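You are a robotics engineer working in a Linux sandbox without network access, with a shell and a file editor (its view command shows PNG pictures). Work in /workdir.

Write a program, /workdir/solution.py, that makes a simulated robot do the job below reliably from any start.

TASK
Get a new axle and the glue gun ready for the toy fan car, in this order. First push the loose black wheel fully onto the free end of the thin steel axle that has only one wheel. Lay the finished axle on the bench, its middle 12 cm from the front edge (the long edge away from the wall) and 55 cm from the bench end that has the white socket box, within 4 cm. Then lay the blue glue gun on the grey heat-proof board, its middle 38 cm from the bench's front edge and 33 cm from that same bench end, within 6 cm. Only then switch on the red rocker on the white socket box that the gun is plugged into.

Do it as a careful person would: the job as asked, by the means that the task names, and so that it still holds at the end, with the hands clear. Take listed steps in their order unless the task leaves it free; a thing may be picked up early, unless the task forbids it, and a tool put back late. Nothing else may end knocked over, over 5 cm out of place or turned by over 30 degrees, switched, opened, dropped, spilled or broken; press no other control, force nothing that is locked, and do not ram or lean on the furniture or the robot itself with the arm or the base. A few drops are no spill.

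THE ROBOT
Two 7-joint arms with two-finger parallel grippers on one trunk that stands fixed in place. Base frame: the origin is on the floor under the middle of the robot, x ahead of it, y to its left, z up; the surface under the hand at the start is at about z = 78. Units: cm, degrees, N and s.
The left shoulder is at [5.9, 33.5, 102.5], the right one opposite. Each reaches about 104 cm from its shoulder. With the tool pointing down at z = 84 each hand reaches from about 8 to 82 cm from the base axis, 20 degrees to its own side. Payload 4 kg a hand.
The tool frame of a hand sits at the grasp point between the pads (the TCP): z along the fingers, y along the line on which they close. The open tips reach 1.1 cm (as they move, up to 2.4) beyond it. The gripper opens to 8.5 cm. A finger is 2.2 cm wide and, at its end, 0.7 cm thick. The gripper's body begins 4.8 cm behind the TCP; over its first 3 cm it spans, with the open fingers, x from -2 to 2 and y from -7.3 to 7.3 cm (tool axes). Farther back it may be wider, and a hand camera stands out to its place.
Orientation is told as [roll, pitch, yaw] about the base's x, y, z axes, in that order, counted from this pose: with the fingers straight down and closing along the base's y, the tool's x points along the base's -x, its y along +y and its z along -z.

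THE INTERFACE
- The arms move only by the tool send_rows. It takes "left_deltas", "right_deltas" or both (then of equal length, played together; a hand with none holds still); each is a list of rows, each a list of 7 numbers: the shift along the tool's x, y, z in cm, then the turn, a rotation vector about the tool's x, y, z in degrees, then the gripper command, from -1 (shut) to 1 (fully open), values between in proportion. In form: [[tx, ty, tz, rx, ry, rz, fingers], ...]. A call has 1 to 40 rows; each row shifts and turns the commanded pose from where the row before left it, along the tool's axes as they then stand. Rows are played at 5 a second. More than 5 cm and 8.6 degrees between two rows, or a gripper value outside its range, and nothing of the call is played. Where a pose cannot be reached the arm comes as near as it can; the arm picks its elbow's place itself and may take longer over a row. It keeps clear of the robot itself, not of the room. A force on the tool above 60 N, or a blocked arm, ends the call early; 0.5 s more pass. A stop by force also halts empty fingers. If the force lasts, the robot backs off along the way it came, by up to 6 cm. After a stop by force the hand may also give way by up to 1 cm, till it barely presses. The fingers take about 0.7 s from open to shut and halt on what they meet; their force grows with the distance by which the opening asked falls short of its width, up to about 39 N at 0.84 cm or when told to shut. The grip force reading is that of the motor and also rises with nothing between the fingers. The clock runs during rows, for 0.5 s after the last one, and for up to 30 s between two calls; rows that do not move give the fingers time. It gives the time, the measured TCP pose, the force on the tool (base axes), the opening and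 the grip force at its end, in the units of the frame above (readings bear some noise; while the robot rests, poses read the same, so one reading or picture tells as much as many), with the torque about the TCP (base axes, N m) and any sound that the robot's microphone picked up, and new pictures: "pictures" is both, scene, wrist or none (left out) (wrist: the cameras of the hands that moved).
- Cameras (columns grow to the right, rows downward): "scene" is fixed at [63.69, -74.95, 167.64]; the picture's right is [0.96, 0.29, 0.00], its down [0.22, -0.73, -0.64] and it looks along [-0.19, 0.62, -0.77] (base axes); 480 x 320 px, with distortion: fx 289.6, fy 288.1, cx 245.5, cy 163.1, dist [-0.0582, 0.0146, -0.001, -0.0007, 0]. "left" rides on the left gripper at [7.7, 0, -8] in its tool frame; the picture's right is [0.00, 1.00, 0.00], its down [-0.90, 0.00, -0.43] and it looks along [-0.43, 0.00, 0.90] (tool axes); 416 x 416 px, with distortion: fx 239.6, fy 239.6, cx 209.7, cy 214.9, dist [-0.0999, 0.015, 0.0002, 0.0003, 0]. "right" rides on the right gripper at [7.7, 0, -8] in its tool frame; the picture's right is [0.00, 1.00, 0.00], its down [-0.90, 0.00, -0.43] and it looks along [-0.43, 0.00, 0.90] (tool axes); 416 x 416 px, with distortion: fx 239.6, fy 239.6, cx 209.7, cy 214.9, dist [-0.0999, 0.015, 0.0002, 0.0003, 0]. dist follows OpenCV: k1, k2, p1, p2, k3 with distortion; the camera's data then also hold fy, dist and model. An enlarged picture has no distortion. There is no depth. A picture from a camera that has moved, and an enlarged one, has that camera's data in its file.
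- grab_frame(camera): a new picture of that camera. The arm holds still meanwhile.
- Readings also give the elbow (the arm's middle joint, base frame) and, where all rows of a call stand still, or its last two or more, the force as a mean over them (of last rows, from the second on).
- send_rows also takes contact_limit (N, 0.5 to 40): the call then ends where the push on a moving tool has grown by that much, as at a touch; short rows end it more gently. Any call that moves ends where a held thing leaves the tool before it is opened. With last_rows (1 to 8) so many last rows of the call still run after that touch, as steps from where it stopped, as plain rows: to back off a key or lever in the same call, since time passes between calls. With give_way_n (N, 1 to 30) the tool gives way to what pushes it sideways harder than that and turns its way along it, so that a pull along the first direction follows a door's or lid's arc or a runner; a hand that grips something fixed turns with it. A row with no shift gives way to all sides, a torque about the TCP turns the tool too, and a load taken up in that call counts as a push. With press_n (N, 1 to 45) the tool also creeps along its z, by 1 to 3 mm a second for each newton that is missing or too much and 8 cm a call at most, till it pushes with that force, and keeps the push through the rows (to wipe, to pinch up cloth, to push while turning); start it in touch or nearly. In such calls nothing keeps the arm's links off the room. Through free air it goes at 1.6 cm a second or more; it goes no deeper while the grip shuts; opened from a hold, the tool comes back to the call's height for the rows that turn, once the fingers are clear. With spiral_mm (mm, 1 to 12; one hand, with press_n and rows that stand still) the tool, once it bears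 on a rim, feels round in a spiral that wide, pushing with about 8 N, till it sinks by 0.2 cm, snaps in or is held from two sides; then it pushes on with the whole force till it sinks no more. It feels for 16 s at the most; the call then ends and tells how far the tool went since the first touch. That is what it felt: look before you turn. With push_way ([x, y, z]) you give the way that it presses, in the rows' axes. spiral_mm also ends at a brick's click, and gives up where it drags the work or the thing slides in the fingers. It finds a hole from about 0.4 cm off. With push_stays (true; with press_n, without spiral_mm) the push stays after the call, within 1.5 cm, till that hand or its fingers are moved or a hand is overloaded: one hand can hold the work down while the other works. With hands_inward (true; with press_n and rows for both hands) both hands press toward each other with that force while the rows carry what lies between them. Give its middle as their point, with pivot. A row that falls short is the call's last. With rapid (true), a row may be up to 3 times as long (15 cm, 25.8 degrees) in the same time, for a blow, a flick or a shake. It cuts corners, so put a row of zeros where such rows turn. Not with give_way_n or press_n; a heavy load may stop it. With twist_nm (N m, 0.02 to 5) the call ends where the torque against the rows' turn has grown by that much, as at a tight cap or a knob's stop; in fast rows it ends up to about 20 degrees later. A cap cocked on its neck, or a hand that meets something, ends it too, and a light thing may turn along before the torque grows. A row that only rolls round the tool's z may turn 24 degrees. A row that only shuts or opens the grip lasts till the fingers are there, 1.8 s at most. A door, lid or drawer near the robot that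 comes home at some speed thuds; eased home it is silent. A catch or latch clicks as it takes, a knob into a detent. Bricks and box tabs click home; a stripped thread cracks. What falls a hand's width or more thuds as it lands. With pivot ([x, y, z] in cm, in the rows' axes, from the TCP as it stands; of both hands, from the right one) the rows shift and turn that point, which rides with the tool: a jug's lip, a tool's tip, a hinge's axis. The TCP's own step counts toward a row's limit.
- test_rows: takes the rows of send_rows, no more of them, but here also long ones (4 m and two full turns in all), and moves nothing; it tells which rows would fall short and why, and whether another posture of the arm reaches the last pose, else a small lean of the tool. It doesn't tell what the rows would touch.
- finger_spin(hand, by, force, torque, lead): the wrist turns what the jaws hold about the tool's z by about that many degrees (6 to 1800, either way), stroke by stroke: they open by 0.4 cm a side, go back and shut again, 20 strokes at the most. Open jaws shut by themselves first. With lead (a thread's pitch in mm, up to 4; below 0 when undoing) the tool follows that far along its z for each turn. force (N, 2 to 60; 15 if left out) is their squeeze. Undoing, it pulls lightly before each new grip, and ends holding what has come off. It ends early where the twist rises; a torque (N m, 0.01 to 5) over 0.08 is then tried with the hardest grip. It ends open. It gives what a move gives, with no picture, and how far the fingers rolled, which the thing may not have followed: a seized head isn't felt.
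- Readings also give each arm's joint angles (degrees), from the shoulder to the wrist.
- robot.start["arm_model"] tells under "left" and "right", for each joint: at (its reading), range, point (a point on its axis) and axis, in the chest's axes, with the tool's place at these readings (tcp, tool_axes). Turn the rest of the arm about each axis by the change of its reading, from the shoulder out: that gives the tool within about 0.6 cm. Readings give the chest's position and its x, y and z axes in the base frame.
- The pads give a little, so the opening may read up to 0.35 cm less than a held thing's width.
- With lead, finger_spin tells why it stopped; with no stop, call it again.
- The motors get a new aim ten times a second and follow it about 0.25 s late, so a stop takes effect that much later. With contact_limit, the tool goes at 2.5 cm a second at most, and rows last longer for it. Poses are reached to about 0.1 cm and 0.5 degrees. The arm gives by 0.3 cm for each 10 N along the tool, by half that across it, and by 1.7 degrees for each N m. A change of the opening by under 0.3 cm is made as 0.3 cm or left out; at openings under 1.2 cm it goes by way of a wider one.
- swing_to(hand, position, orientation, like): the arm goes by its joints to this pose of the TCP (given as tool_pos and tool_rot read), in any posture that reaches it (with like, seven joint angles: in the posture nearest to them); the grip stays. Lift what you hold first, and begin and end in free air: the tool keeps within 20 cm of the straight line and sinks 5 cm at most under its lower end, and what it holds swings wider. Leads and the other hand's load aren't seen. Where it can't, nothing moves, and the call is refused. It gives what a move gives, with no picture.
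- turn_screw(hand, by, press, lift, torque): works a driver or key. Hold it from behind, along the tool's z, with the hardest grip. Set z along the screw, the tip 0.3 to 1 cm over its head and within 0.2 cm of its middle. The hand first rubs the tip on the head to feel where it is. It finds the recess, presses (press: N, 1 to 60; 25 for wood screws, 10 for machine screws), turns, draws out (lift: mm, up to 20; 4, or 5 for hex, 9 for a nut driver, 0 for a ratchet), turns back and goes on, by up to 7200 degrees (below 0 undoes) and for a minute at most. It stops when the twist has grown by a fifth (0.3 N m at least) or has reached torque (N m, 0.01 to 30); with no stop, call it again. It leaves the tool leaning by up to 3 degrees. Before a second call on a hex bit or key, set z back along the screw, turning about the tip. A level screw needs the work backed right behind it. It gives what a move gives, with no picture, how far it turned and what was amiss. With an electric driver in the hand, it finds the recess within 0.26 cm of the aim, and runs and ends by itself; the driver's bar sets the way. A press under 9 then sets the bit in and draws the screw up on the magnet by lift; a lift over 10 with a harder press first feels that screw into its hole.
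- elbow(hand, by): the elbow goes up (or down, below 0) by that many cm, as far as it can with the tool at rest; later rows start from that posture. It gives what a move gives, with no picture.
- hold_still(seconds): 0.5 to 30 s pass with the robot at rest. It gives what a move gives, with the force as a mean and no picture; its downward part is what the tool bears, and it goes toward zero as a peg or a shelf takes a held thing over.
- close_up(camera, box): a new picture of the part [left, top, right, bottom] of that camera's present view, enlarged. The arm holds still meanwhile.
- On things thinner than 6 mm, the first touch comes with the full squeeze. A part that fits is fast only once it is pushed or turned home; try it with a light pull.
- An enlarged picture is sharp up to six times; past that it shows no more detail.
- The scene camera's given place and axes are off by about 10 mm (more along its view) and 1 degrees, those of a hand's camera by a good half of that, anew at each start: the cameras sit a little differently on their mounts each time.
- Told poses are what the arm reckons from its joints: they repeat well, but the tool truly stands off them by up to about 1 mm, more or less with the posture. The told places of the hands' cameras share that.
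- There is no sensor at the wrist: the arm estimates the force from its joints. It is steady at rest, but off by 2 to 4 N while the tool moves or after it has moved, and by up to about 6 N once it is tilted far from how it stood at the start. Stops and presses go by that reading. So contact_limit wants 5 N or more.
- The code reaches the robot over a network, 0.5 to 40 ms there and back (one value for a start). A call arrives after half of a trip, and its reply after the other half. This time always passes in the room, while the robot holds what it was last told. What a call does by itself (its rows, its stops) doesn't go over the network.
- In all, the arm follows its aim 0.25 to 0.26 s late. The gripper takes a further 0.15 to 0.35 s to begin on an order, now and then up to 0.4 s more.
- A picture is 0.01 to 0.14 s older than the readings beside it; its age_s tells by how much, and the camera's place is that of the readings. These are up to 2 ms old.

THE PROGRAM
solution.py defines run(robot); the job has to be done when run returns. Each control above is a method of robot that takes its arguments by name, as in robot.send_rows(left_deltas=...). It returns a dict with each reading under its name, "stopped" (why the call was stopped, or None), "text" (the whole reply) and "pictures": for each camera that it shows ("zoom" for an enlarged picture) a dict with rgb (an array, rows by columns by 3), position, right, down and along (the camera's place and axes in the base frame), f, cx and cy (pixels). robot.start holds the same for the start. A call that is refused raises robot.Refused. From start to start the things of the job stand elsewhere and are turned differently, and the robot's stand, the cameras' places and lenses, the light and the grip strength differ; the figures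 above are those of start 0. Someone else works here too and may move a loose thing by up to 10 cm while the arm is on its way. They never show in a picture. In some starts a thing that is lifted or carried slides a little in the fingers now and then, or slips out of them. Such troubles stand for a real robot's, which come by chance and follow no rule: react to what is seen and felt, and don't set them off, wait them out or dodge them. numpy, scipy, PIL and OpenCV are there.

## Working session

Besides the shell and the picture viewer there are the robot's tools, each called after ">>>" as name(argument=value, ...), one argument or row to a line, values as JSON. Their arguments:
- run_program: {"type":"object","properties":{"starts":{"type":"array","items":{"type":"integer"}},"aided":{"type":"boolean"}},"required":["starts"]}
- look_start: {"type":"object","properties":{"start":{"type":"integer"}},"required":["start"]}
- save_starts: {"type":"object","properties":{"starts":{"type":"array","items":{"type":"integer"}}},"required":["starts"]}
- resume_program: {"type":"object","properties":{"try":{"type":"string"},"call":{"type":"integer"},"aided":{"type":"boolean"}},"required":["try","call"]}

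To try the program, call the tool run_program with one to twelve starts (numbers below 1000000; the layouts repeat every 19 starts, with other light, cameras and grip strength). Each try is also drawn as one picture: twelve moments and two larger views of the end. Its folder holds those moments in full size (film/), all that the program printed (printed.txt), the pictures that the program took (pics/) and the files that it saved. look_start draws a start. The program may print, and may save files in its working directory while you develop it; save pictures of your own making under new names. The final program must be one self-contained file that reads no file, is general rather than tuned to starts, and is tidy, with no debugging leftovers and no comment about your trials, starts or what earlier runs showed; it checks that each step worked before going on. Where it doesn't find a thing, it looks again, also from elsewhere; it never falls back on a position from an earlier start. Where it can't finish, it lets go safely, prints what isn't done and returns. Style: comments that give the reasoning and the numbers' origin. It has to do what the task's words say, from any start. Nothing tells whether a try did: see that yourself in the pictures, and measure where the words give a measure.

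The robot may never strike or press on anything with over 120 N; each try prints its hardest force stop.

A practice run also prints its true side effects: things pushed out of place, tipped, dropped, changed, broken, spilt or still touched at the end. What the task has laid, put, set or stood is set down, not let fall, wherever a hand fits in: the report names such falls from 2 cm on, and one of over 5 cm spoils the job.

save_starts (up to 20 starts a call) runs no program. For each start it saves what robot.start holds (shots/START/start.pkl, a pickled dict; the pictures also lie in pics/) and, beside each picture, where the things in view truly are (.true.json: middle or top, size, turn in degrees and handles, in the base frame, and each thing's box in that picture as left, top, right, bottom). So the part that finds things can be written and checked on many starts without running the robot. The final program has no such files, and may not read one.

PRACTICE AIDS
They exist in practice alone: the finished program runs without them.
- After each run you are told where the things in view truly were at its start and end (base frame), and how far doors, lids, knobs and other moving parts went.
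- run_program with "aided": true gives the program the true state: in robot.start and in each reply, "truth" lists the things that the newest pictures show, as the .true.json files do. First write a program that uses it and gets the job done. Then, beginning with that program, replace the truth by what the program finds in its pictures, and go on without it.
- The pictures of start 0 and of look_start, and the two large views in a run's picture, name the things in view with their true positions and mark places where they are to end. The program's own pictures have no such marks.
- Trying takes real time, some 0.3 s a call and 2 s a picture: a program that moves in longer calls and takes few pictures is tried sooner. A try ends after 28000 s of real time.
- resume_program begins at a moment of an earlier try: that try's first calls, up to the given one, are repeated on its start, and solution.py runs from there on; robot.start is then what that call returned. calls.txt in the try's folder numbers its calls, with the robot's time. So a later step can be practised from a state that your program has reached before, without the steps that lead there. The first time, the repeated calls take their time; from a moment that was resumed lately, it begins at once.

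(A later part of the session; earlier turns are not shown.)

>>> run_program(
  starts=[152,153,154,155,156,157,158,500,777,2024,31337,90210],
)

```text
start 152: the program ran to its end; ended at 300 s after 133 calls; force stops 0; side effects: none; picture: runs/025_start152/film.png
truly, at the start (base frame, cm): big wheel set middle [34.8, 5.0, 79.8], turned -90.0 degrees; bench front strip top [34.0, -35.0, 78.0], turned -90.0 degrees; hot glue gun middle [75.0, -30.2, 79.3], turned -39.0 degrees; grey heat-proof board top [59.0, 7.0, 78.0], turned -90.0 degrees; red socket switch middle [64.4, 25.0, 81.3], turned to -11.0 degrees (shut -11.0, open 11.0); lolly stick offcut middle [52.5, 18.0, 78.1], turned -40.0 degrees; offcut tin middle [53.5, 31.0, 79.4], turned -84.0 degrees; lolly stick offcut middle [54.5, 29.4, 78.2], turned -120.0 degrees; lolly stick offcut middle [52.2, 32.9, 78.2], turned -70.0 degrees; lolly stick offcut middle [55.0, 32.4, 78.2], turned -85.0 degrees; glue gun plug middle [72.0, 24.3, 82.4], turned 0.0 degrees; big pull-off wheel middle [29.0, -7.0, 78.5], turned -90.0 degrees
truly, at the end (base frame, cm): big wheel set middle [32.8, -14.7, 79.8], turned -180.0 degrees; bench front strip top [34.0, -35.0, 78.0], turned -90.0 degrees; hot glue gun middle [59.0, 7.1, 79.3], turned -39.0 degrees; grey heat-proof board top [59.0, 7.0, 78.0], turned -90.0 degrees; red socket switch middle [64.4, 25.0, 81.3], turned to 10.8 degrees (shut -11.0, open 11.0); lolly stick offcut middle [52.2, 32.9, 78.2], turned -70.0 degrees; offcut tin middle [53.5, 31.0, 79.4], turned -84.0 degrees; lolly stick middle [35.0, -55.0, 78.1], turned -90.0 degrees; lolly stick offcut middle [54.5, 29.4, 78.2], turned -120.0 degrees; lolly stick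 offcut middle [55.0, 32.4, 78.2], turned -85.0 degrees; lolly stick middle [40.0, -55.0, 78.1], turned -90.0 degrees; black and grey motor wire middle [57.8, -34.9, 82.8]; battery clip middle [55.2, -35.1, 80.6], turned -139.0 degrees; fan car middle [57.4, -38.3, 82.0], turned -139.0 degrees; lolly stick offcut middle [52.5, 18.0, 78.1], turned -40.0 degrees; big pull-off wheel middle [32.9, -18.1, 79.8], turned -1.0 degrees
truly, parts that move: red socket switch turns from -11 (shut) to 11 (open) degrees: -11 at the start, -11 to 10.8 on the way, 10.8 at the end; front car wheels turns from 0 (shut) to 360 (open) degrees: -0.1 at the start, -0.1 to -0.1 on the way, -0.1 at the end; wired switch rocker turns from -12 (shut) to 12 (open) degrees: -12 at the start, -12 to -12 on the way, -12 at the end; pink car propeller turns from 0 (shut) to 360 (open) degrees: -0 at the start, -0 to -0 on the way, -0 at the end; rear car wheels turns from 0 (shut) to 360 (open) degrees: -0.1 at the start, -0.1 to -0.1 on the way, -0.1 at the end; loaded glue stick slides from 0 (shut) to 74 (open) mm: 0 at the start, 0 to 0 on the way, 0 at the end; glue gun trigger turns from 0 (shut) to 26 (open) degrees: -0 at the start, -0 to -0 on the way, -0 at the end; glue gun wire stand turns from -18 (shut) to 50 (open) degrees: 0 at the start, -0.2 to 0 on the way, -0 at the end

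start 153: the program ran to its end; ended at 307 s after 140 calls; force stops 0; side effects: none; picture: runs/025_start153/film.png
truly, at the start (base frame, cm): big wheel set middle [34.8, 5.0, 79.8], turned -90.0 degrees; bench front strip top [34.0, -35.0, 78.0], turned -90.0 degrees; hot glue gun middle [78.1, -25.7, 79.3], turned 91.0 degrees; grey heat-proof board top [59.0, 7.0, 78.0], turned -90.0 degrees; red socket switch middle [64.4, 25.0, 81.3], turned to -11.0 degrees (shut -11.0, open 11.0); lolly stick offcut middle [52.5, 18.0, 78.1], turned -40.0 degrees; offcut tin middle [53.5, 31.0, 79.4], turned -84.0 degrees; lolly stick offcut middle [54.5, 29.4, 78.2], turned -120.0 degrees; lolly stick offcut middle [52.2, 32.9, 78.2], turned -70.0 degrees; big pull-off wheel middle [29.0, -7.0, 78.5], turned -90.0 degrees; lolly stick offcut middle [55.0, 32.4, 78.2], turned -85.0 degrees; wired switch rocker middle [57.6, -28.0, 79.3], turned to -12.0 degrees (shut -12.0, open 12.0); wired rocker switch middle [57.7, -28.2, 78.7], turned -151.0 degrees; red motor wire middle [58.7, -33.4, 81.0]; battery clip middle [55.2, -35.1, 80.6], turned -139.0 degrees; glue gun plug middle [72.0, 24.3, 82.4], turned 0.0 degrees
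truly, at the end (base frame, cm): big wheel set middle [33.0, -14.4, 79.8], turned -180.0 degrees; bench front strip top [34.0, -35.0, 78.0], turned -90.0 degrees; hot glue gun middle [59.1, 7.2, 79.3], turned 92.0 degrees; grey heat-proof board top [59.0, 7.0, 78.0], turned -90.0 degrees; red socket switch middle [64.4, 25.0, 81.3], turned to 11.0 degrees (shut -11.0, open 11.0); lolly stick offcut middle [52.2, 32.9, 78.2], turned -70.0 degrees; offcut tin middle [53.5, 31.0, 79.4], turned -84.0 degrees; lolly stick middle [35.0, -55.0, 78.1], turned -90.0 degrees; lolly stick offcut middle [54.5, 29.4, 78.2], turned -120.0 degrees; lolly stick offcut middle [55.0, 32.4, 78.2], turned -85.0 degrees; lolly stick middle [40.0, -55.0, 78.1], turned -90.0 degrees; black and grey motor wire middle [57.8, -34.9, 82.8]; battery clip middle [55.2, -35.1, 80.6], turned -139.0 degrees; fan car middle [57.4, -38.3, 82.0], turned -139.0 degrees; lolly stick offcut middle [52.5, 18.0, 78.1], turned -40.0 degrees; big pull-off wheel middle [33.0, -17.9, 79.8], turned -178.0 degrees
truly, parts that move: red socket switch turns from -11 (shut) to 11 (open) degrees: -11 at the start, -11 to 11 on the way, 11 at the end; wired switch rocker turns from -12 (shut) to 12 (open) degrees: -12 at the start, -12 to -12 on the way, -12 at the end; front car wheels turns from 0 (shut) to 360 (open) degrees: -0.1 at the start, -0.1 to -0.1 on the way, -0.1 at the end; pink car propeller turns from 0 (shut) to 360 (open) degrees: -0 at the start, -0 to -0 on the way, -0 at the end; rear car wheels turns from 0 (shut) to 360 (open) degrees: -0.1 at the start, -0.1 to -0.1 on the way, -0.1 at the end; glue gun wire stand turns from -18 (shut) to 50 (open) degrees: 0 at the start, 0 to 0.1 on the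 way, 0 at the end; glue gun trigger turns from 0 (shut) to 26 (open) degrees: -0 at the start, -0 to -0 on the way, -0 at the end; loaded glue stick slides from 0 (shut) to 74 (open) mm: 0 at the start, 0 to 0 on the way, 0 at the end

start 154: the program ran to its end; ended at 313 s after 145 calls; force stops 0; side effects: none; picture: runs/025_start154/film.png
truly, at the start (base frame, cm): big wheel set middle [34.8, 10.0, 79.8], turned -90.0 degrees; bench front strip top [34.0, -30.0, 78.0], turned -90.0 degrees; hot glue gun middle [77.6, -12.8, 79.3], turned -171.0 degrees; grey heat-proof board top [59.0, 12.0, 78.0], turned -90.0 degrees; red socket switch middle [64.4, 30.0, 81.3], turned to -11.0 degrees (shut -11.0, open 11.0); lolly stick offcut middle [52.5, 23.0, 78.1], turned -40.0 degrees; wired switch rocker middle [57.6, -23.0, 79.3], turned to -12.0 degrees (shut -12.0, open 12.0); wired rocker switch middle [57.7, -23.2, 78.7], turned -151.0 degrees; battery clip middle [55.2, -30.1, 80.6], turned -139.0 degrees; red motor wire middle [58.7, -28.4, 81.0]; big pull-off wheel middle [29.0, -2.0, 78.5], turned -90.0 degrees; fan car middle [57.4, -33.3, 82.0], turned -139.0 degrees; offcut tin middle [53.5, 36.0, 79.4], turned -84.0 degrees; front car wheels middle [55.4, -31.3, 79.4], turned to -0.1 degrees (shut 0.0, open 360.0); lolly stick offcut middle [54.5, 34.4, 78.2], turned -120.0 degrees; lolly stick offcut middle [52.2, 37.9, 78.2], turned -70.0 degrees
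truly, at the end (base frame, cm): big wheel set middle [33.1, -9.4, 79.8], turned 179.0 degrees; bench front strip top [34.0, -30.0, 78.0], turned -90.0 degrees; hot glue gun middle [59.0, 12.6, 79.3], turned 169.0 degrees; grey heat-proof board top [59.0, 12.0, 78.0], turned -90.0 degrees; red socket switch middle [64.4, 30.0, 81.3], turned to 10.8 degrees (shut -11.0, open 11.0); offcut tin middle [53.5, 36.0, 79.4], turned -84.0 degrees; lolly stick offcut middle [52.2, 37.9, 78.2], turned -70.0 degrees; lolly stick offcut middle [54.5, 34.4, 78.2], turned -120.0 degrees; lolly stick middle [35.0, -50.0, 78.1], turned -90.0 degrees; lolly stick offcut middle [52.5, 23.0, 78.1], turned -40.0 degrees; lolly stick middle [40.0, -50.0, 78.1], turned -90.0 degrees; lolly stick offcut middle [55.0, 37.4, 78.2], turned -85.0 degrees; black and grey motor wire middle [57.8, -29.9, 82.8]; battery clip middle [55.2, -30.1, 80.6], turned -139.0 degrees; fan car middle [57.4, -33.3, 82.0], turned -139.0 degrees; big pull-off wheel middle [33.1, -12.8, 79.8], turned 180.0 degrees
truly, parts that move: red socket switch turns from -11 (shut) to 11 (open) degrees: -11 at the start, -11 to 10.8 on the way, 10.8 at the end; wired switch rocker turns from -12 (shut) to 12 (open) degrees: -12 at the start, -12 to -12 on the way, -12 at the end; front car wheels turns from 0 (shut) to 360 (open) degrees: -0.1 at the start, -0.1 to -0.1 on the way, -0.1 at the end; pink car propeller turns from 0 (shut) to 360 (open) degrees: -0 at the start, -0 to -0 on the way, -0 at the end; rear car wheels turns from 0 (shut) to 360 (open) degrees: -0.1 at the start, -0.1 to -0.1 on the way, -0.1 at the end; glue gun wire stand turns from -18 (shut) to 50 (open) degrees: 0 at the start, 0 to 2.1 on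 the way, 2.1 at the end; glue gun trigger turns from 0 (shut) to 26 (open) degrees: -0 at the start, -0 to -0 on the way, -0 at the end; loaded glue stick slides from 0 (shut) to 74 (open) mm: 0 at the start, 0 to 0 on the way, 0 at the end

start 155: the program ran to its end; ended at 300 s after 136 calls; force stops 0; side effects: none; picture: runs/025_start155/film.png
truly, at the start (base frame, cm): big wheel set middle [39.8, 10.0, 79.8], turned -90.0 degrees; bench front strip top [39.0, -30.0, 78.0], turned -90.0 degrees; hot glue gun middle [77.0, -19.9, 79.3], turned 179.0 degrees; grey heat-proof board top [64.0, 12.0, 78.0], turned -90.0 degrees; red socket switch middle [69.4, 30.0, 81.3], turned to -11.0 degrees (shut -11.0, open 11.0); lolly stick offcut middle [57.5, 23.0, 78.1], turned -40.0 degrees; big pull-off wheel middle [34.0, -2.0, 78.5], turned -90.0 degrees; offcut tin middle [58.5, 36.0, 79.4], turned -84.0 degrees; lolly stick offcut middle [59.5, 34.4, 78.2], turned -120.0 degrees; lolly stick offcut middle [57.2, 37.9, 78.2], turned -70.0 degrees; lolly stick offcut middle [60.0, 37.4, 78.2], turned -85.0 degrees; wired switch rocker middle [62.6, -23.0, 79.3], turned to -12.0 degrees (shut -12.0, open 12.0); wired rocker switch middle [62.7, -23.2, 78.7], turned -151.0 degrees; battery clip middle [60.2, -30.1, 80.6], turned -139.0 degrees; red motor wire middle [63.7, -28.4, 81.0]; front car wheels middle [60.4, -31.3, 79.4], turned to -0.1 degrees (shut 0.0, open 360.0)
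truly, at the end (base frame, cm): big wheel set middle [37.7, -9.7, 79.8], turned -180.0 degrees; bench front strip top [39.0, -30.0, 78.0], turned -90.0 degrees; hot glue gun middle [63.9, 11.7, 79.3], turned 128.0 degrees; grey heat-proof board top [64.0, 12.0, 78.0], turned -90.0 degrees; red socket switch middle [69.4, 30.0, 81.3], turned to 10.8 degrees (shut -11.0, open 11.0); lolly stick middle [40.0, -50.0, 78.1], turned -90.0 degrees; lolly stick middle [45.0, -50.0, 78.1], turned -90.0 degrees; big pull-off wheel middle [37.7, -13.1, 79.8], turned 0.0 degrees; lolly stick offcut middle [57.2, 37.9, 78.2], turned -70.0 degrees; offcut tin middle [58.5, 36.0, 79.4], turned -84.0 degrees; lolly stick offcut middle [57.5, 23.0, 78.1], turned -40.0 degrees; lolly stick offcut middle [59.5, 34.4, 78.2], turned -120.0 degrees; lolly stick offcut middle [60.0, 37.4, 78.2], turned -85.0 degrees; battery clip middle [60.2, -30.1, 80.6], turned -139.0 degrees; can motor middle [37.7, -60.0, 79.4], turned -90.0 degrees; black and grey motor wire middle [62.8, -29.9, 82.8]
truly, parts that move: red socket switch turns from -11 (shut) to 11 (open) degrees: -11 at the start, -11 to 10.8 on the way, 10.8 at the end; wired switch rocker turns from -12 (shut) to 12 (open) degrees: -12 at the start, -12 to -12 on the way, -12 at the end; front car wheels turns from 0 (shut) to 360 (open) degrees: -0.1 at the start, -0.1 to -0.1 on the way, -0.1 at the end; pink car propeller turns from 0 (shut) to 360 (open) degrees: -0 at the start, -0 to -0 on the way, -0 at the end; rear car wheels turns from 0 (shut) to 360 (open) degrees: -0.1 at the start, -0.1 to -0.1 on the way, -0.1 at the end; glue gun wire stand turns from -18 (shut) to 50 (open) degrees: 0 at the start, 0 to 2.6 on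 the way, 2.6 at the end; glue gun trigger turns from 0 (shut) to 26 (open) degrees: -0 at the start, -0 to -0 on the way, -0 at the end; loaded glue stick slides from 0 (shut) to 74 (open) mm: 0 at the start, 0 to 0 on the way, 0 at the end

start 156: the program ran to its end; ended at 307 s after 140 calls; force stops 0; side effects: none; picture: runs/025_start156/film.png
truly, at the start (base frame, cm): big wheel set middle [34.8, 0.0, 79.8], turned -90.0 degrees; bench front strip top [34.0, -40.0, 78.0], turned -90.0 degrees; hot glue gun middle [79.4, -25.2, 79.3], turned 154.0 degrees; grey heat-proof board top [59.0, 2.0, 78.0], turned -90.0 degrees; red socket switch middle [64.4, 20.0, 81.3], turned to -11.0 degrees (shut -11.0, open 11.0); offcut tin middle [53.5, 26.0, 79.4], turned -84.0 degrees; big pull-off wheel middle [29.0, -12.0, 78.5], turned -90.0 degrees; lolly stick offcut middle [52.2, 28.0, 78.2], turned -70.0 degrees; lolly stick offcut middle [54.5, 24.5, 78.2], turned -120.0 degrees; lolly stick offcut middle [52.5, 13.0, 78.1], turned -40.0 degrees; lolly stick offcut middle [55.0, 27.5, 78.2], turned -85.0 degrees; wired switch rocker middle [57.6, -33.0, 79.3], turned to -12.0 degrees (shut -12.0, open 12.0); battery clip middle [55.3, -40.1, 80.6], turned -139.0 degrees; wired rocker switch middle [57.7, -33.2, 78.7], turned -151.0 degrees; red motor wire middle [58.7, -38.3, 81.0]; fan car middle [57.4, -43.3, 82.0], turned -139.0 degrees
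truly, at the end (base frame, cm): big wheel set middle [33.2, -19.4, 79.8], turned 180.0 degrees; bench front strip top [34.0, -40.0, 78.0], turned -90.0 degrees; hot glue gun middle [59.4, 2.4, 79.3], turned 152.0 degrees; grey heat-proof board top [59.0, 2.0, 78.0], turned -90.0 degrees; red socket switch middle [64.4, 20.0, 81.3], turned to 10.8 degrees (shut -11.0, open 11.0); lolly stick offcut middle [52.2, 28.0, 78.2], turned -70.0 degrees; offcut tin middle [53.5, 26.0, 79.4], turned -84.0 degrees; lolly stick middle [35.0, -60.0, 78.1], turned -90.0 degrees; lolly stick offcut middle [55.0, 27.5, 78.2], turned -85.0 degrees; lolly stick offcut middle [54.5, 24.5, 78.2], turned -120.0 degrees; lolly stick middle [40.0, -60.0, 78.1], turned -90.0 degrees; black and grey motor wire middle [57.8, -39.9, 82.8]; battery clip middle [55.3, -40.1, 80.6], turned -139.0 degrees; fan car middle [57.4, -43.3, 82.0], turned -139.0 degrees; big pull-off wheel middle [33.2, -22.9, 79.8], turned -179.0 degrees; front car wheels middle [55.4, -41.3, 79.4], turned to -0.1 degrees (shut 0.0, open 360.0)
truly, parts that move: red socket switch turns from -11 (shut) to 11 (open) degrees: -11 at the start, -11 to 10.8 on the way, 10.8 at the end; wired switch rocker turns from -12 (shut) to 12 (open) degrees: -12 at the start, -12 to -12 on the way, -12 at the end; front car wheels turns from 0 (shut) to 360 (open) degrees: -0.1 at the start, -0.1 to -0.1 on the way, -0.1 at the end; rear car wheels turns from 0 (shut) to 360 (open) degrees: -0.1 at the start, -0.1 to -0.1 on the way, -0.1 at the end; pink car propeller turns from 0 (shut) to 360 (open) degrees: -0 at the start, -0 to -0 on the way, -0 at the end; glue gun wire stand turns from -18 (shut) to 50 (open) degrees: 0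 at the start, -0.1 to 1.4 on the way, 1.4 at the end; glue gun trigger turns from 0 (shut) to 26 (open) degrees: -0 at the start, -0 to -0 on the way, -0 at the end; loaded glue stick slides from 0 (shut) to 74 (open) mm: 0 at the start, 0 to 0 on the way, 0 at the end

start 157: the program ran to its end; ended at 348 s after 163 calls; force stops 0; side effects: none; picture: runs/025_start157/film.png
truly, at the start (base frame, cm): big wheel set middle [34.8, 5.0, 79.8], turned -90.0 degrees; bench front strip top [34.0, -35.0, 78.0], turned -90.0 degrees; hot glue gun middle [67.2, -17.3, 79.3], turned 2.0 degrees; grey heat-proof board top [59.0, 7.0, 78.0], turned -90.0 degrees; red socket switch middle [64.4, 25.0, 81.3], turned to -11.0 degrees (shut -11.0, open 11.0); wired switch rocker middle [57.6, -28.0, 79.3], turned to -12.0 degrees (shut -12.0, open 12.0); battery clip middle [55.3, -35.1, 80.6], turned -139.0 degrees; loaded glue stick middle [60.0, -23.6, 79.4], slid to 0.0 (shut 0.0, open 7.4); wired rocker switch middle [57.7, -28.2, 78.7], turned -151.0 degrees; big pull-off wheel middle [29.0, -7.0, 78.5], turned -90.0 degrees; red motor wire middle [58.7, -33.3, 81.0]; fan car middle [57.4, -38.3, 82.0], turned -139.0 degrees; front car wheels middle [55.4, -36.3, 79.4], turned to -0.1 degrees (shut 0.0, open 360.0); glue gun trigger middle [66.0, -19.4, 79.4], turned to -0.0 degrees (shut 0.0, open 26.0); pink car propeller middle [61.0, -40.9, 83.1], turned to -0.0 degrees (shut 0.0, open 360.0); rear car wheels middle [58.4, -38.9, 79.8], turned to -0.1 degrees (shut 0.0, open 360.0)
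truly, at the end (base frame, cm): big wheel set middle [32.8, -14.5, 79.8], turned -180.0 degrees; bench front strip top [34.0, -35.0, 78.0], turned -90.0 degrees; hot glue gun middle [58.9, 6.9, 79.3], turned -2.0 degrees; grey heat-proof board top [59.0, 7.0, 78.0], turned -90.0 degrees; red socket switch middle [64.4, 25.0, 81.3], turned to 10.9 degrees (shut -11.0, open 11.0); lolly stick offcut middle [52.2, 33.0, 78.2], turned -70.0 degrees; offcut tin middle [53.5, 31.0, 79.4], turned -84.0 degrees; lolly stick offcut middle [54.5, 29.5, 78.2], turned -120.0 degrees; lolly stick middle [35.0, -55.0, 78.1], turned -90.0 degrees; lolly stick offcut middle [55.0, 32.5, 78.2], turned -85.0 degrees; lolly stick middle [40.0, -55.0, 78.1], turned -90.0 degrees; black and grey motor wire middle [57.8, -34.9, 82.8]; battery clip middle [55.3, -35.1, 80.6], turned -139.0 degrees; fan car middle [57.4, -38.3, 82.0], turned -139.0 degrees; lolly stick offcut middle [52.5, 18.0, 78.1], turned -40.0 degrees; big pull-off wheel middle [32.8, -17.9, 79.8], turned -179.0 degrees
truly, parts that move: red socket switch turns from -11 (shut) to 11 (open) degrees: -11 at the start, -11 to 10.9 on the way, 10.9 at the end; wired switch rocker turns from -12 (shut) to 12 (open) degrees: -12 at the start, -12 to -12 on the way, -12 at the end; loaded glue stick slides from 0 (shut) to 74 (open) mm: 0 at the start, 0 to 0 on the way, 0 at the end; front car wheels turns from 0 (shut) to 360 (open) degrees: -0.1 at the start, -0.1 to -0.1 on the way, -0.1 at the end; glue gun trigger turns from 0 (shut) to 26 (open) degrees: -0 at the start, -0 to -0 on the way, -0 at the end; pink car propeller turns from 0 (shut) to 360 (open) degrees: -0 at the start, -0 to -0 on the way, -0 at the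 end; rear car wheels turns from 0 (shut) to 360 (open) degrees: -0.1 at the start, -0.1 to -0.1 on the way, -0.1 at the end; glue gun wire stand turns from -18 (shut) to 50 (open) degrees: 0 at the start, 0 to 0.9 on the way, 0.9 at the end

start 158: the program ran to its end; ended at 416 s after 222 calls; force stops 0; side effects: none; picture: runs/025_start158/film.png
truly, at the start (base frame, cm): big wheel set middle [39.8, 5.0, 79.8], turned -90.0 degrees; bench front strip top [39.0, -35.0, 78.0], turned -90.0 degrees; hot glue gun middle [83.3, -23.3, 79.3], turned 25.0 degrees; grey heat-proof board top [64.0, 7.0, 78.0], turned -90.0 degrees; red socket switch middle [69.4, 25.0, 81.3], turned to -11.0 degrees (shut -11.0, open 11.0); big pull-off wheel middle [34.0, -7.0, 78.5], turned -90.0 degrees; battery clip middle [60.2, -35.1, 80.6], turned -139.0 degrees; wired switch rocker middle [62.6, -28.0, 79.3], turned to -12.0 degrees (shut -12.0, open 12.0); red motor wire middle [63.7, -33.4, 81.0]; wired rocker switch middle [62.7, -28.2, 78.7], turned -151.0 degrees; fan car middle [62.4, -38.3, 82.0], turned -139.0 degrees; front car wheels middle [60.4, -36.3, 79.4], turned to -0.1 degrees (shut 0.0, open 360.0); lolly stick offcut middle [57.5, 18.0, 78.1], turned -40.0 degrees
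truly, at the end (base frame, cm): big wheel set middle [37.9, -14.8, 79.8], turned 180.0 degrees; bench front strip top [39.0, -35.0, 78.0], turned -90.0 degrees; hot glue gun middle [63.7, 7.3, 79.4], turned 22.0 degrees; grey heat-proof board top [64.0, 7.0, 78.0], turned -90.0 degrees; red socket switch middle [69.4, 25.0, 81.3], turned to 10.9 degrees (shut -11.0, open 11.0); lolly stick middle [40.0, -55.0, 78.1], turned -90.0 degrees; lolly stick offcut middle [57.2, 32.9, 78.2], turned -70.0 degrees; lolly stick middle [45.0, -55.0, 78.1], turned -90.0 degrees; offcut tin middle [58.5, 31.0, 79.4], turned -84.0 degrees; big pull-off wheel middle [37.9, -18.2, 79.8], turned -180.0 degrees; lolly stick offcut middle [59.5, 29.4, 78.2], turned -120.0 degrees; lolly stick offcut middle [60.0, 32.4, 78.2], turned -85.0 degrees; battery clip middle [60.2, -35.1, 80.6], turned -139.0 degrees; can motor middle [37.7, -65.0, 79.4], turned -90.0 degrees; lolly stick offcut middle [57.5, 18.0, 78.1], turned -40.0 degrees; black and grey motor wire middle [62.8, -34.9, 82.8]
truly, parts that move: red socket switch turns from -11 (shut) to 11 (open) degrees: -11 at the start, -11 to 10.9 on the way, 10.9 at the end; wired switch rocker turns from -12 (shut) to 12 (open) degrees: -12 at the start, -12 to -12 on the way, -12 at the end; front car wheels turns from 0 (shut) to 360 (open) degrees: -0.1 at the start, -0.1 to -0.1 on the way, -0.1 at the end; rear car wheels turns from 0 (shut) to 360 (open) degrees: -0.1 at the start, -0.1 to -0.1 on the way, -0.1 at the end; pink car propeller turns from 0 (shut) to 360 (open) degrees: -0 at the start, -0 to -0 on the way, -0 at the end; loaded glue stick slides from 0 (shut) to 74 (open) mm: 0 at the start, 0 to 0 on the way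, -0 at the end; glue gun trigger turns from 0 (shut) to 26 (open) degrees: -0 at the start, -0 to -0 on the way, -0 at the end; glue gun wire stand turns from -18 (shut) to 50 (open) degrees: 0 at the start, 0 to 0 on the way, 0 at the end

start 500: the program ran to its end; ended at 295 s after 137 calls; force stops 0; side effects: none; picture: runs/025_start500/film.png
truly, at the start (base frame, cm): big wheel set middle [39.8, 5.0, 79.8], turned -90.0 degrees; bench front strip top [39.0, -35.0, 78.0], turned -90.0 degrees; hot glue gun middle [83.3, -23.3, 79.3], turned 25.0 degrees; grey heat-proof board top [64.0, 7.0, 78.0], turned -90.0 degrees; red socket switch middle [69.4, 25.0, 81.3], turned to -11.0 degrees (shut -11.0, open 11.0); lolly stick offcut middle [57.5, 18.0, 78.1], turned -40.0 degrees; big pull-off wheel middle [34.0, -7.0, 78.5], turned -90.0 degrees; offcut tin middle [58.5, 31.0, 79.4], turned -84.0 degrees; lolly stick offcut middle [59.5, 29.4, 78.2], turned -120.0 degrees; lolly stick offcut middle [57.2, 32.9, 78.2], turned -70.0 degrees; lolly stick offcut middle [60.0, 32.4, 78.2], turned -85.0 degrees; battery clip middle [60.2, -35.1, 80.6], turned -139.0 degrees; wired switch rocker middle [62.6, -28.0, 79.3], turned to -12.0 degrees (shut -12.0, open 12.0); wired rocker switch middle [62.7, -28.2, 78.7], turned -151.0 degrees; red motor wire middle [63.7, -33.4, 81.0]; fan car middle [62.4, -38.3, 82.0], turned -139.0 degrees
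truly, at the end (base frame, cm): big wheel set middle [38.2, -14.7, 79.8], turned -180.0 degrees; bench front strip top [39.0, -35.0, 78.0], turned -90.0 degrees; hot glue gun middle [63.9, 7.4, 79.4], turned 23.0 degrees; grey heat-proof board top [64.0, 7.0, 78.0], turned -90.0 degrees; red socket switch middle [69.4, 25.0, 81.3], turned to 10.8 degrees (shut -11.0, open 11.0); lolly stick middle [40.0, -55.0, 78.1], turned -90.0 degrees; lolly stick middle [45.0, -55.0, 78.1], turned -90.0 degrees; lolly stick offcut middle [57.2, 32.9, 78.2], turned -70.0 degrees; offcut tin middle [58.5, 31.0, 79.4], turned -84.0 degrees; big pull-off wheel middle [38.2, -18.2, 79.8], turned -180.0 degrees; lolly stick offcut middle [59.5, 29.4, 78.2], turned -120.0 degrees; lolly stick offcut middle [60.0, 32.4, 78.2], turned -85.0 degrees; battery clip middle [60.2, -35.1, 80.6], turned -139.0 degrees; can motor middle [37.7, -65.0, 79.4], turned -90.0 degrees; black and grey motor wire middle [62.8, -34.9, 82.8]; lolly stick offcut middle [57.5, 18.0, 78.1], turned -40.0 degrees
truly, parts that move: red socket switch turns from -11 (shut) to 11 (open) degrees: -11 at the start, -11 to 10.8 on the way, 10.8 at the end; wired switch rocker turns from -12 (shut) to 12 (open) degrees: -12 at the start, -12 to -12 on the way, -12 at the end; front car wheels turns from 0 (shut) to 360 (open) degrees: -0.1 at the start, -0.1 to -0.1 on the way, -0.1 at the end; rear car wheels turns from 0 (shut) to 360 (open) degrees: -0.1 at the start, -0.1 to -0.1 on the way, -0.1 at the end; pink car propeller turns from 0 (shut) to 360 (open) degrees: -0 at the start, -0 to -0 on the way, -0 at the end; glue gun trigger turns from 0 (shut) to 26 (open) degrees: -0 at the start, -0 to -0 on the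 way, -0 at the end; loaded glue stick slides from 0 (shut) to 74 (open) mm: 0 at the start, 0 to 0 on the way, -0 at the end; glue gun wire stand turns from -18 (shut) to 50 (open) degrees: 0 at the start, 0 to 0 on the way, 0 at the end

start 777: the program ran to its end; ended at 309 s after 140 calls; force stops 0; side effects: none; picture: runs/025_start777/film.png
truly, at the start (base frame, cm): big wheel set middle [39.8, 10.0, 79.8], turned -90.0 degrees; bench front strip top [39.0, -30.0, 78.0], turned -90.0 degrees; hot glue gun middle [79.1, -14.2, 79.3], turned -133.0 degrees; grey heat-proof board top [64.0, 12.0, 78.0], turned -90.0 degrees; red socket switch middle [69.4, 30.0, 81.3], turned to -11.0 degrees (shut -11.0, open 11.0); offcut tin middle [58.5, 36.0, 79.4], turned -84.0 degrees; lolly stick offcut middle [57.2, 37.9, 78.2], turned -70.0 degrees; lolly stick offcut middle [59.5, 34.4, 78.2], turned -120.0 degrees; lolly stick offcut middle [60.0, 37.4, 78.2], turned -85.0 degrees; lolly stick offcut middle [57.5, 23.0, 78.1], turned -40.0 degrees; big pull-off wheel middle [34.0, -2.0, 78.5], turned -90.0 degrees; wired switch rocker middle [62.6, -23.0, 79.3], turned to -12.0 degrees (shut -12.0, open 12.0); wired rocker switch middle [62.7, -23.2, 78.7], turned -151.0 degrees; battery clip middle [60.2, -30.1, 80.6], turned -139.0 degrees; red motor wire middle [63.7, -28.4, 81.0]; glue gun plug middle [77.0, 29.3, 82.4], turned 0.0 degrees
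truly, at the end (base frame, cm): big wheel set middle [38.1, -9.6, 79.8], turned 180.0 degrees; bench front strip top [39.0, -30.0, 78.0], turned -90.0 degrees; hot glue gun middle [63.6, 12.0, 79.4], turned 56.0 degrees; grey heat-proof board top [64.0, 12.0, 78.0], turned -90.0 degrees; red socket switch middle [69.4, 30.0, 81.3], turned to 10.8 degrees (shut -11.0, open 11.0); lolly stick middle [40.0, -50.0, 78.1], turned -90.0 degrees; lolly stick middle [45.0, -50.0, 78.1], turned -90.0 degrees; lolly stick offcut middle [57.2, 37.9, 78.2], turned -70.0 degrees; big pull-off wheel middle [38.1, -13.0, 79.8], turned -180.0 degrees; offcut tin middle [58.5, 36.0, 79.4], turned -84.0 degrees; lolly stick offcut middle [57.5, 23.0, 78.1], turned -40.0 degrees; lolly stick offcut middle [59.5, 34.4, 78.2], turned -120.0 degrees; lolly stick offcut middle [60.0, 37.4, 78.2], turned -85.0 degrees; battery clip middle [60.2, -30.1, 80.6], turned -139.0 degrees; can motor middle [37.7, -60.0, 79.4], turned -90.0 degrees; black and grey motor wire middle [62.8, -29.9, 82.8]
truly, parts that move: red socket switch turns from -11 (shut) to 11 (open) degrees: -11 at the start, -11 to 10.8 on the way, 10.8 at the end; wired switch rocker turns from -12 (shut) to 12 (open) degrees: -12 at the start, -12 to -12 on the way, -12 at the end; front car wheels turns from 0 (shut) to 360 (open) degrees: -0.1 at the start, -0.1 to -0.1 on the way, -0.1 at the end; rear car wheels turns from 0 (shut) to 360 (open) degrees: -0.1 at the start, -0.1 to -0.1 on the way, -0.1 at the end; pink car propeller turns from 0 (shut) to 360 (open) degrees: -0 at the start, -0 to -0 on the way, -0 at the end; glue gun wire stand turns from -18 (shut) to 50 (open) degrees: 0 at the start, 0 to 1 on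 the way, 1 at the end; glue gun trigger turns from 0 (shut) to 26 (open) degrees: -0 at the start, -0 to -0 on the way, -0 at the end; loaded glue stick slides from 0 (shut) to 74 (open) mm: 0 at the start, 0 to 0 on the way, 0 at the end

start 2024: the program ran to its end; ended at 334 s after 158 calls; force stops 0; side effects: none; picture: runs/025_start2024/film.png
truly, at the start (base frame, cm): big wheel set middle [34.8, 0.0, 79.8], turned -90.0 degrees; bench front strip top [34.0, -40.0, 78.0], turned -90.0 degrees; hot glue gun middle [74.7, -35.0, 79.3], turned 162.0 degrees; grey heat-proof board top [59.0, 2.0, 78.0], turned -90.0 degrees; red socket switch middle [64.4, 20.0, 81.3], turned to -11.0 degrees (shut -11.0, open 11.0); big pull-off wheel middle [29.0, -12.0, 78.5], turned -90.0 degrees; wired switch rocker middle [57.6, -33.0, 79.3], turned to -12.0 degrees (shut -12.0, open 12.0); wired rocker switch middle [57.7, -33.2, 78.7], turned -151.0 degrees; battery clip middle [55.2, -40.1, 80.6], turned -139.0 degrees; red motor wire middle [58.7, -38.4, 81.0]; fan car middle [57.4, -43.3, 82.0], turned -139.0 degrees; front car wheels middle [55.4, -41.3, 79.4], turned to -0.1 degrees (shut 0.0, open 360.0); lolly stick offcut middle [52.5, 13.0, 78.1], turned -40.0 degrees; pink car propeller middle [61.0, -45.9, 83.1], turned to -0.0 degrees (shut 0.0, open 360.0); rear car wheels middle [58.4, -43.9, 79.8], turned to -0.1 degrees (shut 0.0, open 360.0); offcut tin middle [53.5, 26.0, 79.4], turned -84.0 degrees
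truly, at the end (base frame, cm): big wheel set middle [33.3, -19.4, 79.8], turned -180.0 degrees; bench front strip top [34.0, -40.0, 78.0], turned -90.0 degrees; hot glue gun middle [59.0, 2.5, 79.3], turned 161.0 degrees; grey heat-proof board top [59.0, 2.0, 78.0], turned -90.0 degrees; red socket switch middle [64.4, 20.0, 81.3], turned to 11.0 degrees (shut -11.0, open 11.0); lolly stick offcut middle [52.2, 27.9, 78.2], turned -70.0 degrees; offcut tin middle [53.5, 26.0, 79.4], turned -84.0 degrees; lolly stick middle [35.0, -60.0, 78.1], turned -90.0 degrees; lolly stick offcut middle [55.0, 27.4, 78.2], turned -85.0 degrees; lolly stick middle [40.0, -60.0, 78.1], turned -90.0 degrees; lolly stick offcut middle [54.5, 24.4, 78.2], turned -120.0 degrees; black and grey motor wire middle [57.8, -39.9, 82.8]; battery clip middle [55.2, -40.1, 80.6], turned -139.0 degrees; fan car middle [57.4, -43.3, 82.0], turned -139.0 degrees; big pull-off wheel middle [33.3, -22.9, 79.8], turned -179.0 degrees; front car wheels middle [55.4, -41.3, 79.4], turned to -0.1 degrees (shut 0.0, open 360.0)
truly, parts that move: red socket switch turns from -11 (shut) to 11 (open) degrees: -11 at the start, -11 to 11 on the way, 11 at the end; wired switch rocker turns from -12 (shut) to 12 (open) degrees: -12 at the start, -12 to -12 on the way, -12 at the end; front car wheels turns from 0 (shut) to 360 (open) degrees: -0.1 at the start, -0.1 to -0.1 on the way, -0.1 at the end; pink car propeller turns from 0 (shut) to 360 (open) degrees: -0 at the start, -0 to -0 on the way, -0 at the end; rear car wheels turns from 0 (shut) to 360 (open) degrees: -0.1 at the start, -0.1 to -0.1 on the way, -0.1 at the end; glue gun wire stand turns from -18 (shut) to 50 (open) degrees: 0 at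 the start, 0 to 0.3 on the way, 0.2 at the end; glue gun trigger turns from 0 (shut) to 26 (open) degrees: -0 at the start, -0 to -0 on the way, -0 at the end; loaded glue stick slides from 0 (shut) to 74 (open) mm: 0 at the start, 0 to 0 on the way, -0 at the end

start 31337: the program ran to its end; ended at 296 s after 138 calls; force stops 0; side effects: none; picture: runs/025_start31337/film.png
truly, at the start (base frame, cm): big wheel set middle [39.8, 5.0, 79.8], turned -90.0 degrees; bench front strip top [39.0, -35.0, 78.0], turned -90.0 degrees; hot glue gun middle [83.3, -23.3, 79.3], turned 25.0 degrees; grey heat-proof board top [64.0, 7.0, 78.0], turned -90.0 degrees; red socket switch middle [69.4, 25.0, 81.3], turned to -11.0 degrees (shut -11.0, open 11.0); lolly stick offcut middle [57.5, 18.0, 78.1], turned -40.0 degrees; big pull-off wheel middle [34.0, -7.0, 78.5], turned -90.0 degrees; offcut tin middle [58.5, 31.0, 79.4], turned -84.0 degrees; lolly stick offcut middle [57.2, 32.9, 78.2], turned -70.0 degrees; lolly stick offcut middle [59.5, 29.4, 78.2], turned -120.0 degrees; lolly stick offcut middle [60.0, 32.4, 78.2], turned -85.0 degrees
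truly, at the end (base frame, cm): big wheel set middle [37.9, -14.5, 79.8], turned -180.0 degrees; bench front strip top [39.0, -35.0, 78.0], turned -90.0 degrees; hot glue gun middle [63.9, 7.3, 79.4], turned 23.0 degrees; grey heat-proof board top [64.0, 7.0, 78.0], turned -90.0 degrees; red socket switch middle [69.4, 25.0, 81.3], turned to 10.8 degrees (shut -11.0, open 11.0); lolly stick middle [40.0, -55.0, 78.1], turned -90.0 degrees; lolly stick offcut middle [57.2, 32.9, 78.2], turned -70.0 degrees; lolly stick middle [45.0, -55.0, 78.1], turned -90.0 degrees; offcut tin middle [58.5, 31.0, 79.4], turned -84.0 degrees; big pull-off wheel middle [37.9, -17.9, 79.8], turned -1.0 degrees; lolly stick offcut middle [59.5, 29.4, 78.2], turned -120.0 degrees; lolly stick offcut middle [60.0, 32.4, 78.2], turned -85.0 degrees; battery clip middle [60.2, -35.1, 80.6], turned -139.0 degrees; can motor middle [37.7, -65.0, 79.4], turned -90.0 degrees; black and grey motor wire middle [62.8, -34.9, 82.8]; lolly stick offcut middle [57.5, 18.0, 78.1], turned -40.0 degrees
truly, parts that move: red socket switch turns from -11 (shut) to 11 (open) degrees: -11 at the start, -11 to 10.8 on the way, 10.8 at the end; front car wheels turns from 0 (shut) to 360 (open) degrees: -0.1 at the start, -0.1 to -0.1 on the way, -0.1 at the end; wired switch rocker turns from -12 (shut) to 12 (open) degrees: -12 at the start, -12 to -12 on the way, -12 at the end; rear car wheels turns from 0 (shut) to 360 (open) degrees: -0.1 at the start, -0.1 to -0.1 on the way, -0.1 at the end; pink car propeller turns from 0 (shut) to 360 (open) degrees: -0 at the start, -0 to -0 on the way, -0 at the end; glue gun trigger turns from 0 (shut) to 26 (open) degrees: -0 at the start, -0 to -0 on the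 way, -0 at the end; loaded glue stick slides from 0 (shut) to 74 (open) mm: 0 at the start, 0 to 0 on the way, -0 at the end; glue gun wire stand turns from -18 (shut) to 50 (open) degrees: 0 at the start, 0 to 0.2 on the way, 0.2 at the end

start 90210: the program ran to its end; ended at 318 s after 151 calls; force stops 0; side effects: none; picture: runs/025_start90210/film.png
truly, at the start (base frame, cm): big wheel set middle [39.8, 10.0, 79.8], turned -90.0 degrees; bench front strip top [39.0, -30.0, 78.0], turned -90.0 degrees; hot glue gun middle [79.1, -14.2, 79.3], turned -133.0 degrees; grey heat-proof board top [64.0, 12.0, 78.0], turned -90.0 degrees; red socket switch middle [69.4, 30.0, 81.3], turned to -11.0 degrees (shut -11.0, open 11.0); lolly stick offcut middle [57.5, 23.0, 78.1], turned -40.0 degrees; offcut tin middle [58.5, 36.0, 79.4], turned -84.0 degrees; lolly stick offcut middle [59.5, 34.4, 78.2], turned -120.0 degrees; lolly stick offcut middle [57.2, 37.9, 78.2], turned -70.0 degrees; lolly stick offcut middle [60.0, 37.4, 78.2], turned -85.0 degrees; glue gun plug middle [77.0, 29.3, 82.4], turned 0.0 degrees; big pull-off wheel middle [34.0, -2.0, 78.5], turned -90.0 degrees; battery clip middle [60.2, -30.1, 80.6], turned -139.0 degrees; wired switch rocker middle [62.6, -23.0, 79.3], turned to -12.0 degrees (shut -12.0, open 12.0); red motor wire middle [63.7, -28.4, 81.0]; wired rocker switch middle [62.7, -23.2, 78.7], turned -151.0 degrees
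truly, at the end (base frame, cm): big wheel set middle [37.8, -9.7, 79.8], turned -180.0 degrees; bench front strip top [39.0, -30.0, 78.0], turned -90.0 degrees; hot glue gun middle [63.8, 11.8, 79.4], turned 56.0 degrees; grey heat-proof board top [64.0, 12.0, 78.0], turned -90.0 degrees; red socket switch middle [69.4, 30.0, 81.3], turned to 10.8 degrees (shut -11.0, open 11.0); lolly stick middle [40.0, -50.0, 78.1], turned -90.0 degrees; lolly stick middle [45.0, -50.0, 78.1], turned -90.0 degrees; big pull-off wheel middle [37.8, -13.1, 79.8], turned -180.0 degrees; lolly stick offcut middle [57.2, 37.9, 78.2], turned -70.0 degrees; offcut tin middle [58.5, 36.0, 79.4], turned -84.0 degrees; lolly stick offcut middle [57.5, 23.0, 78.1], turned -40.0 degrees; lolly stick offcut middle [59.5, 34.4, 78.2], turned -120.0 degrees; lolly stick offcut middle [60.0, 37.4, 78.2], turned -85.0 degrees; battery clip middle [60.2, -30.1, 80.6], turned -139.0 degrees; black and grey motor wire middle [62.8, -29.9, 82.8]; can motor middle [37.7, -60.0, 79.4], turned -90.0 degrees
truly, parts that move: red socket switch turns from -11 (shut) to 11 (open) degrees: -11 at the start, -11 to 10.8 on the way, 10.8 at the end; wired switch rocker turns from -12 (shut) to 12 (open) degrees: -12 at the start, -12 to -12 on the way, -12 at the end; front car wheels turns from 0 (shut) to 360 (open) degrees: -0.1 at the start, -0.1 to -0.1 on the way, -0.1 at the end; rear car wheels turns from 0 (shut) to 360 (open) degrees: -0.1 at the start, -0.1 to -0.1 on the way, -0.1 at the end; pink car propeller turns from 0 (shut) to 360 (open) degrees: -0 at the start, -0 to -0 on the way, -0 at the end; glue gun wire stand turns from -18 (shut) to 50 (open) degrees: 0 at the start, -0.2 to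 0.5 on the way, 0.5 at the end; glue gun trigger turns from 0 (shut) to 26 (open) degrees: -0 at the start, -0 to -0 on the way, -0 at the end; loaded glue stick slides from 0 (shut) to 74 (open) mm: 0 at the start, 0 to 0 on the way, 0 at the end
```

```bash
cd /workdir && ls && cat dev/build.sh && cat dev/sum.sh && ls runs | tail -30
```

```text
dev
dev_bak_ctx2
dev_bak_ctx3
pics
runs
shots
solution.py
solution_final_candidate1.py.txt
start0
#!/bin/bash
# build.sh [final]
cd /workdir
if [ "$1" = final ]; then cat dev/p[0-9]_*.py | grep -v '#DBG' > solution.py; else cat dev/p[0-9]_*.py dev/dbg.py > solution.py; fi
python3 -m py_compile solution.py && (python3 -m pyflakes solution.py 2>/dev/null; wc -l solution.py); rm -rf __pycache__
#!/bin/bash
for d in "$@"; do echo "${d#runs/} $(grep -cE ' wheel \[' $d/log.txt)w $(grep -cE ' gun \[' $d/log.txt)g $(grep -cE 'missed|LOST|unclear' $d/log.txt)miss $(grep -c 'held thing left' $d/log.txt)left $(grep -c threaded $d/log.txt)thr $(grep -c snap $d/log.txt)snap $(grep -cE ' axle ' $d/log.txt)ax; $(grep -E 'touched' $d/log.txt | tail -1 | sed -E 's/.*hole (\[[^]]*\]).*centre (\[[^]]*\]).*/\1 \2/') $(grep pulled $d/log.txt | tail -1 | cut -c15-) $(grep -E ' rest ' $d/log.txt | tail -1| awk '{print "turn",$3}') $(head -c 100 $d/printed.txt)"; done | sed -E 's/ +/ /g'
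021_start131
022_start0
023_start140
023_start141
023_start142
023_start143
023_start144
023_start145
023_start146
023_start147
023_start148
023_start149
023_start150
023_start151
024_start0
024_start1
024_start2
024_start3
025_start152
025_start153
025_start154
025_start155
025_start156
025_start157
025_start158
025_start2024
025_start31337
025_start500
025_start777
025_start90210
```

```bash
cd /workdir && dev/sum.sh runs/025* 2>&1 | head -40
```

```text
025_start152 2w 1g 0miss 0left 1thr 1snap 2ax; [-0.24 -0.09 2.49] [-0.12 0.01 0.8 ] [ 0.01 -0. -0.51] -4.4 True turn 0 
025_start153 2w 1g 0miss 0left 1thr 1snap 2ax; [-0.14 0. 2.35] [-0.14 -0. 1.28] [-0.01 -0.02 -0.53] -5.0 True turn 0 
025_start154 2w 1g 0miss 0left 1thr 1snap 2ax; [-0.04 0.01 2.29] [-0.17 0. 1.29] [ 0.07 0.01 -0.48] -5.2 True turn -20 
025_start155 2w 1g 0miss 0left 1thr 1snap 2ax; [-0.23 0.01 2.33] [-0.11 -0. 1.39] [-0.02 -0.01 -0.54] -3.9 True turn -50 
025_start156 2w 1g 0miss 0left 1thr 1snap 2ax; [-0.11 0.08 2.36] [-0.03 0.01 0.92] [-0.06 0.02 -0.46] -3.9 True turn 0 
025_start157 2w 3g 0miss 4left 0thr 1snap 2ax; [0. 0.05 2.26] [-0.11 -0. 1.3 ] [-0.04 0.02 -0.53] -4.0 True turn 0 
025_start158 2w 1g 0miss 0left 2thr 1snap 2ax; [-0.09 -0.07 2.45] [-0.06 -0.01 0.94] [-0.03 -0.02 -0.51] -4.1 True turn 0 
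025_start2024 2w 1g 0miss 0left 1thr 1snap 2ax; [-0.07 -0.01 2.34] [-0.2 0. 1.27] [-0.01 0. -0.53] -4.3 True turn 0 
025_start31337 2w 1g 0miss 0left 1thr 1snap 2ax; [-0.08 0.05 2.28] [-0.18 0. 1.2 ] [ 0.02 -0.04 -0.52] -4.4 True turn 0 
025_start500 2w 1g 0miss 0left 1thr 1snap 2ax; [-0.14 -0.01 2.42] [-0.08 -0. 1.18] [ 0.06 -0.02 -0.52] -4.7 True turn 0 
025_start777 2w 1g 0miss 0left 0thr 1snap 2ax; [-0.11 -0.15 2.22] [-0.11 0. 1.26] [-0.03 -0.03 -0.5 ] -4.4 True turn -170 
025_start90210 4w 1g 0miss 0left 0thr 1snap 2ax; [0.17 0.03 2.34] [0.06 0.03 0.59] [-0.03 -0.02 -0.52] -5.4 True turn -170 
```

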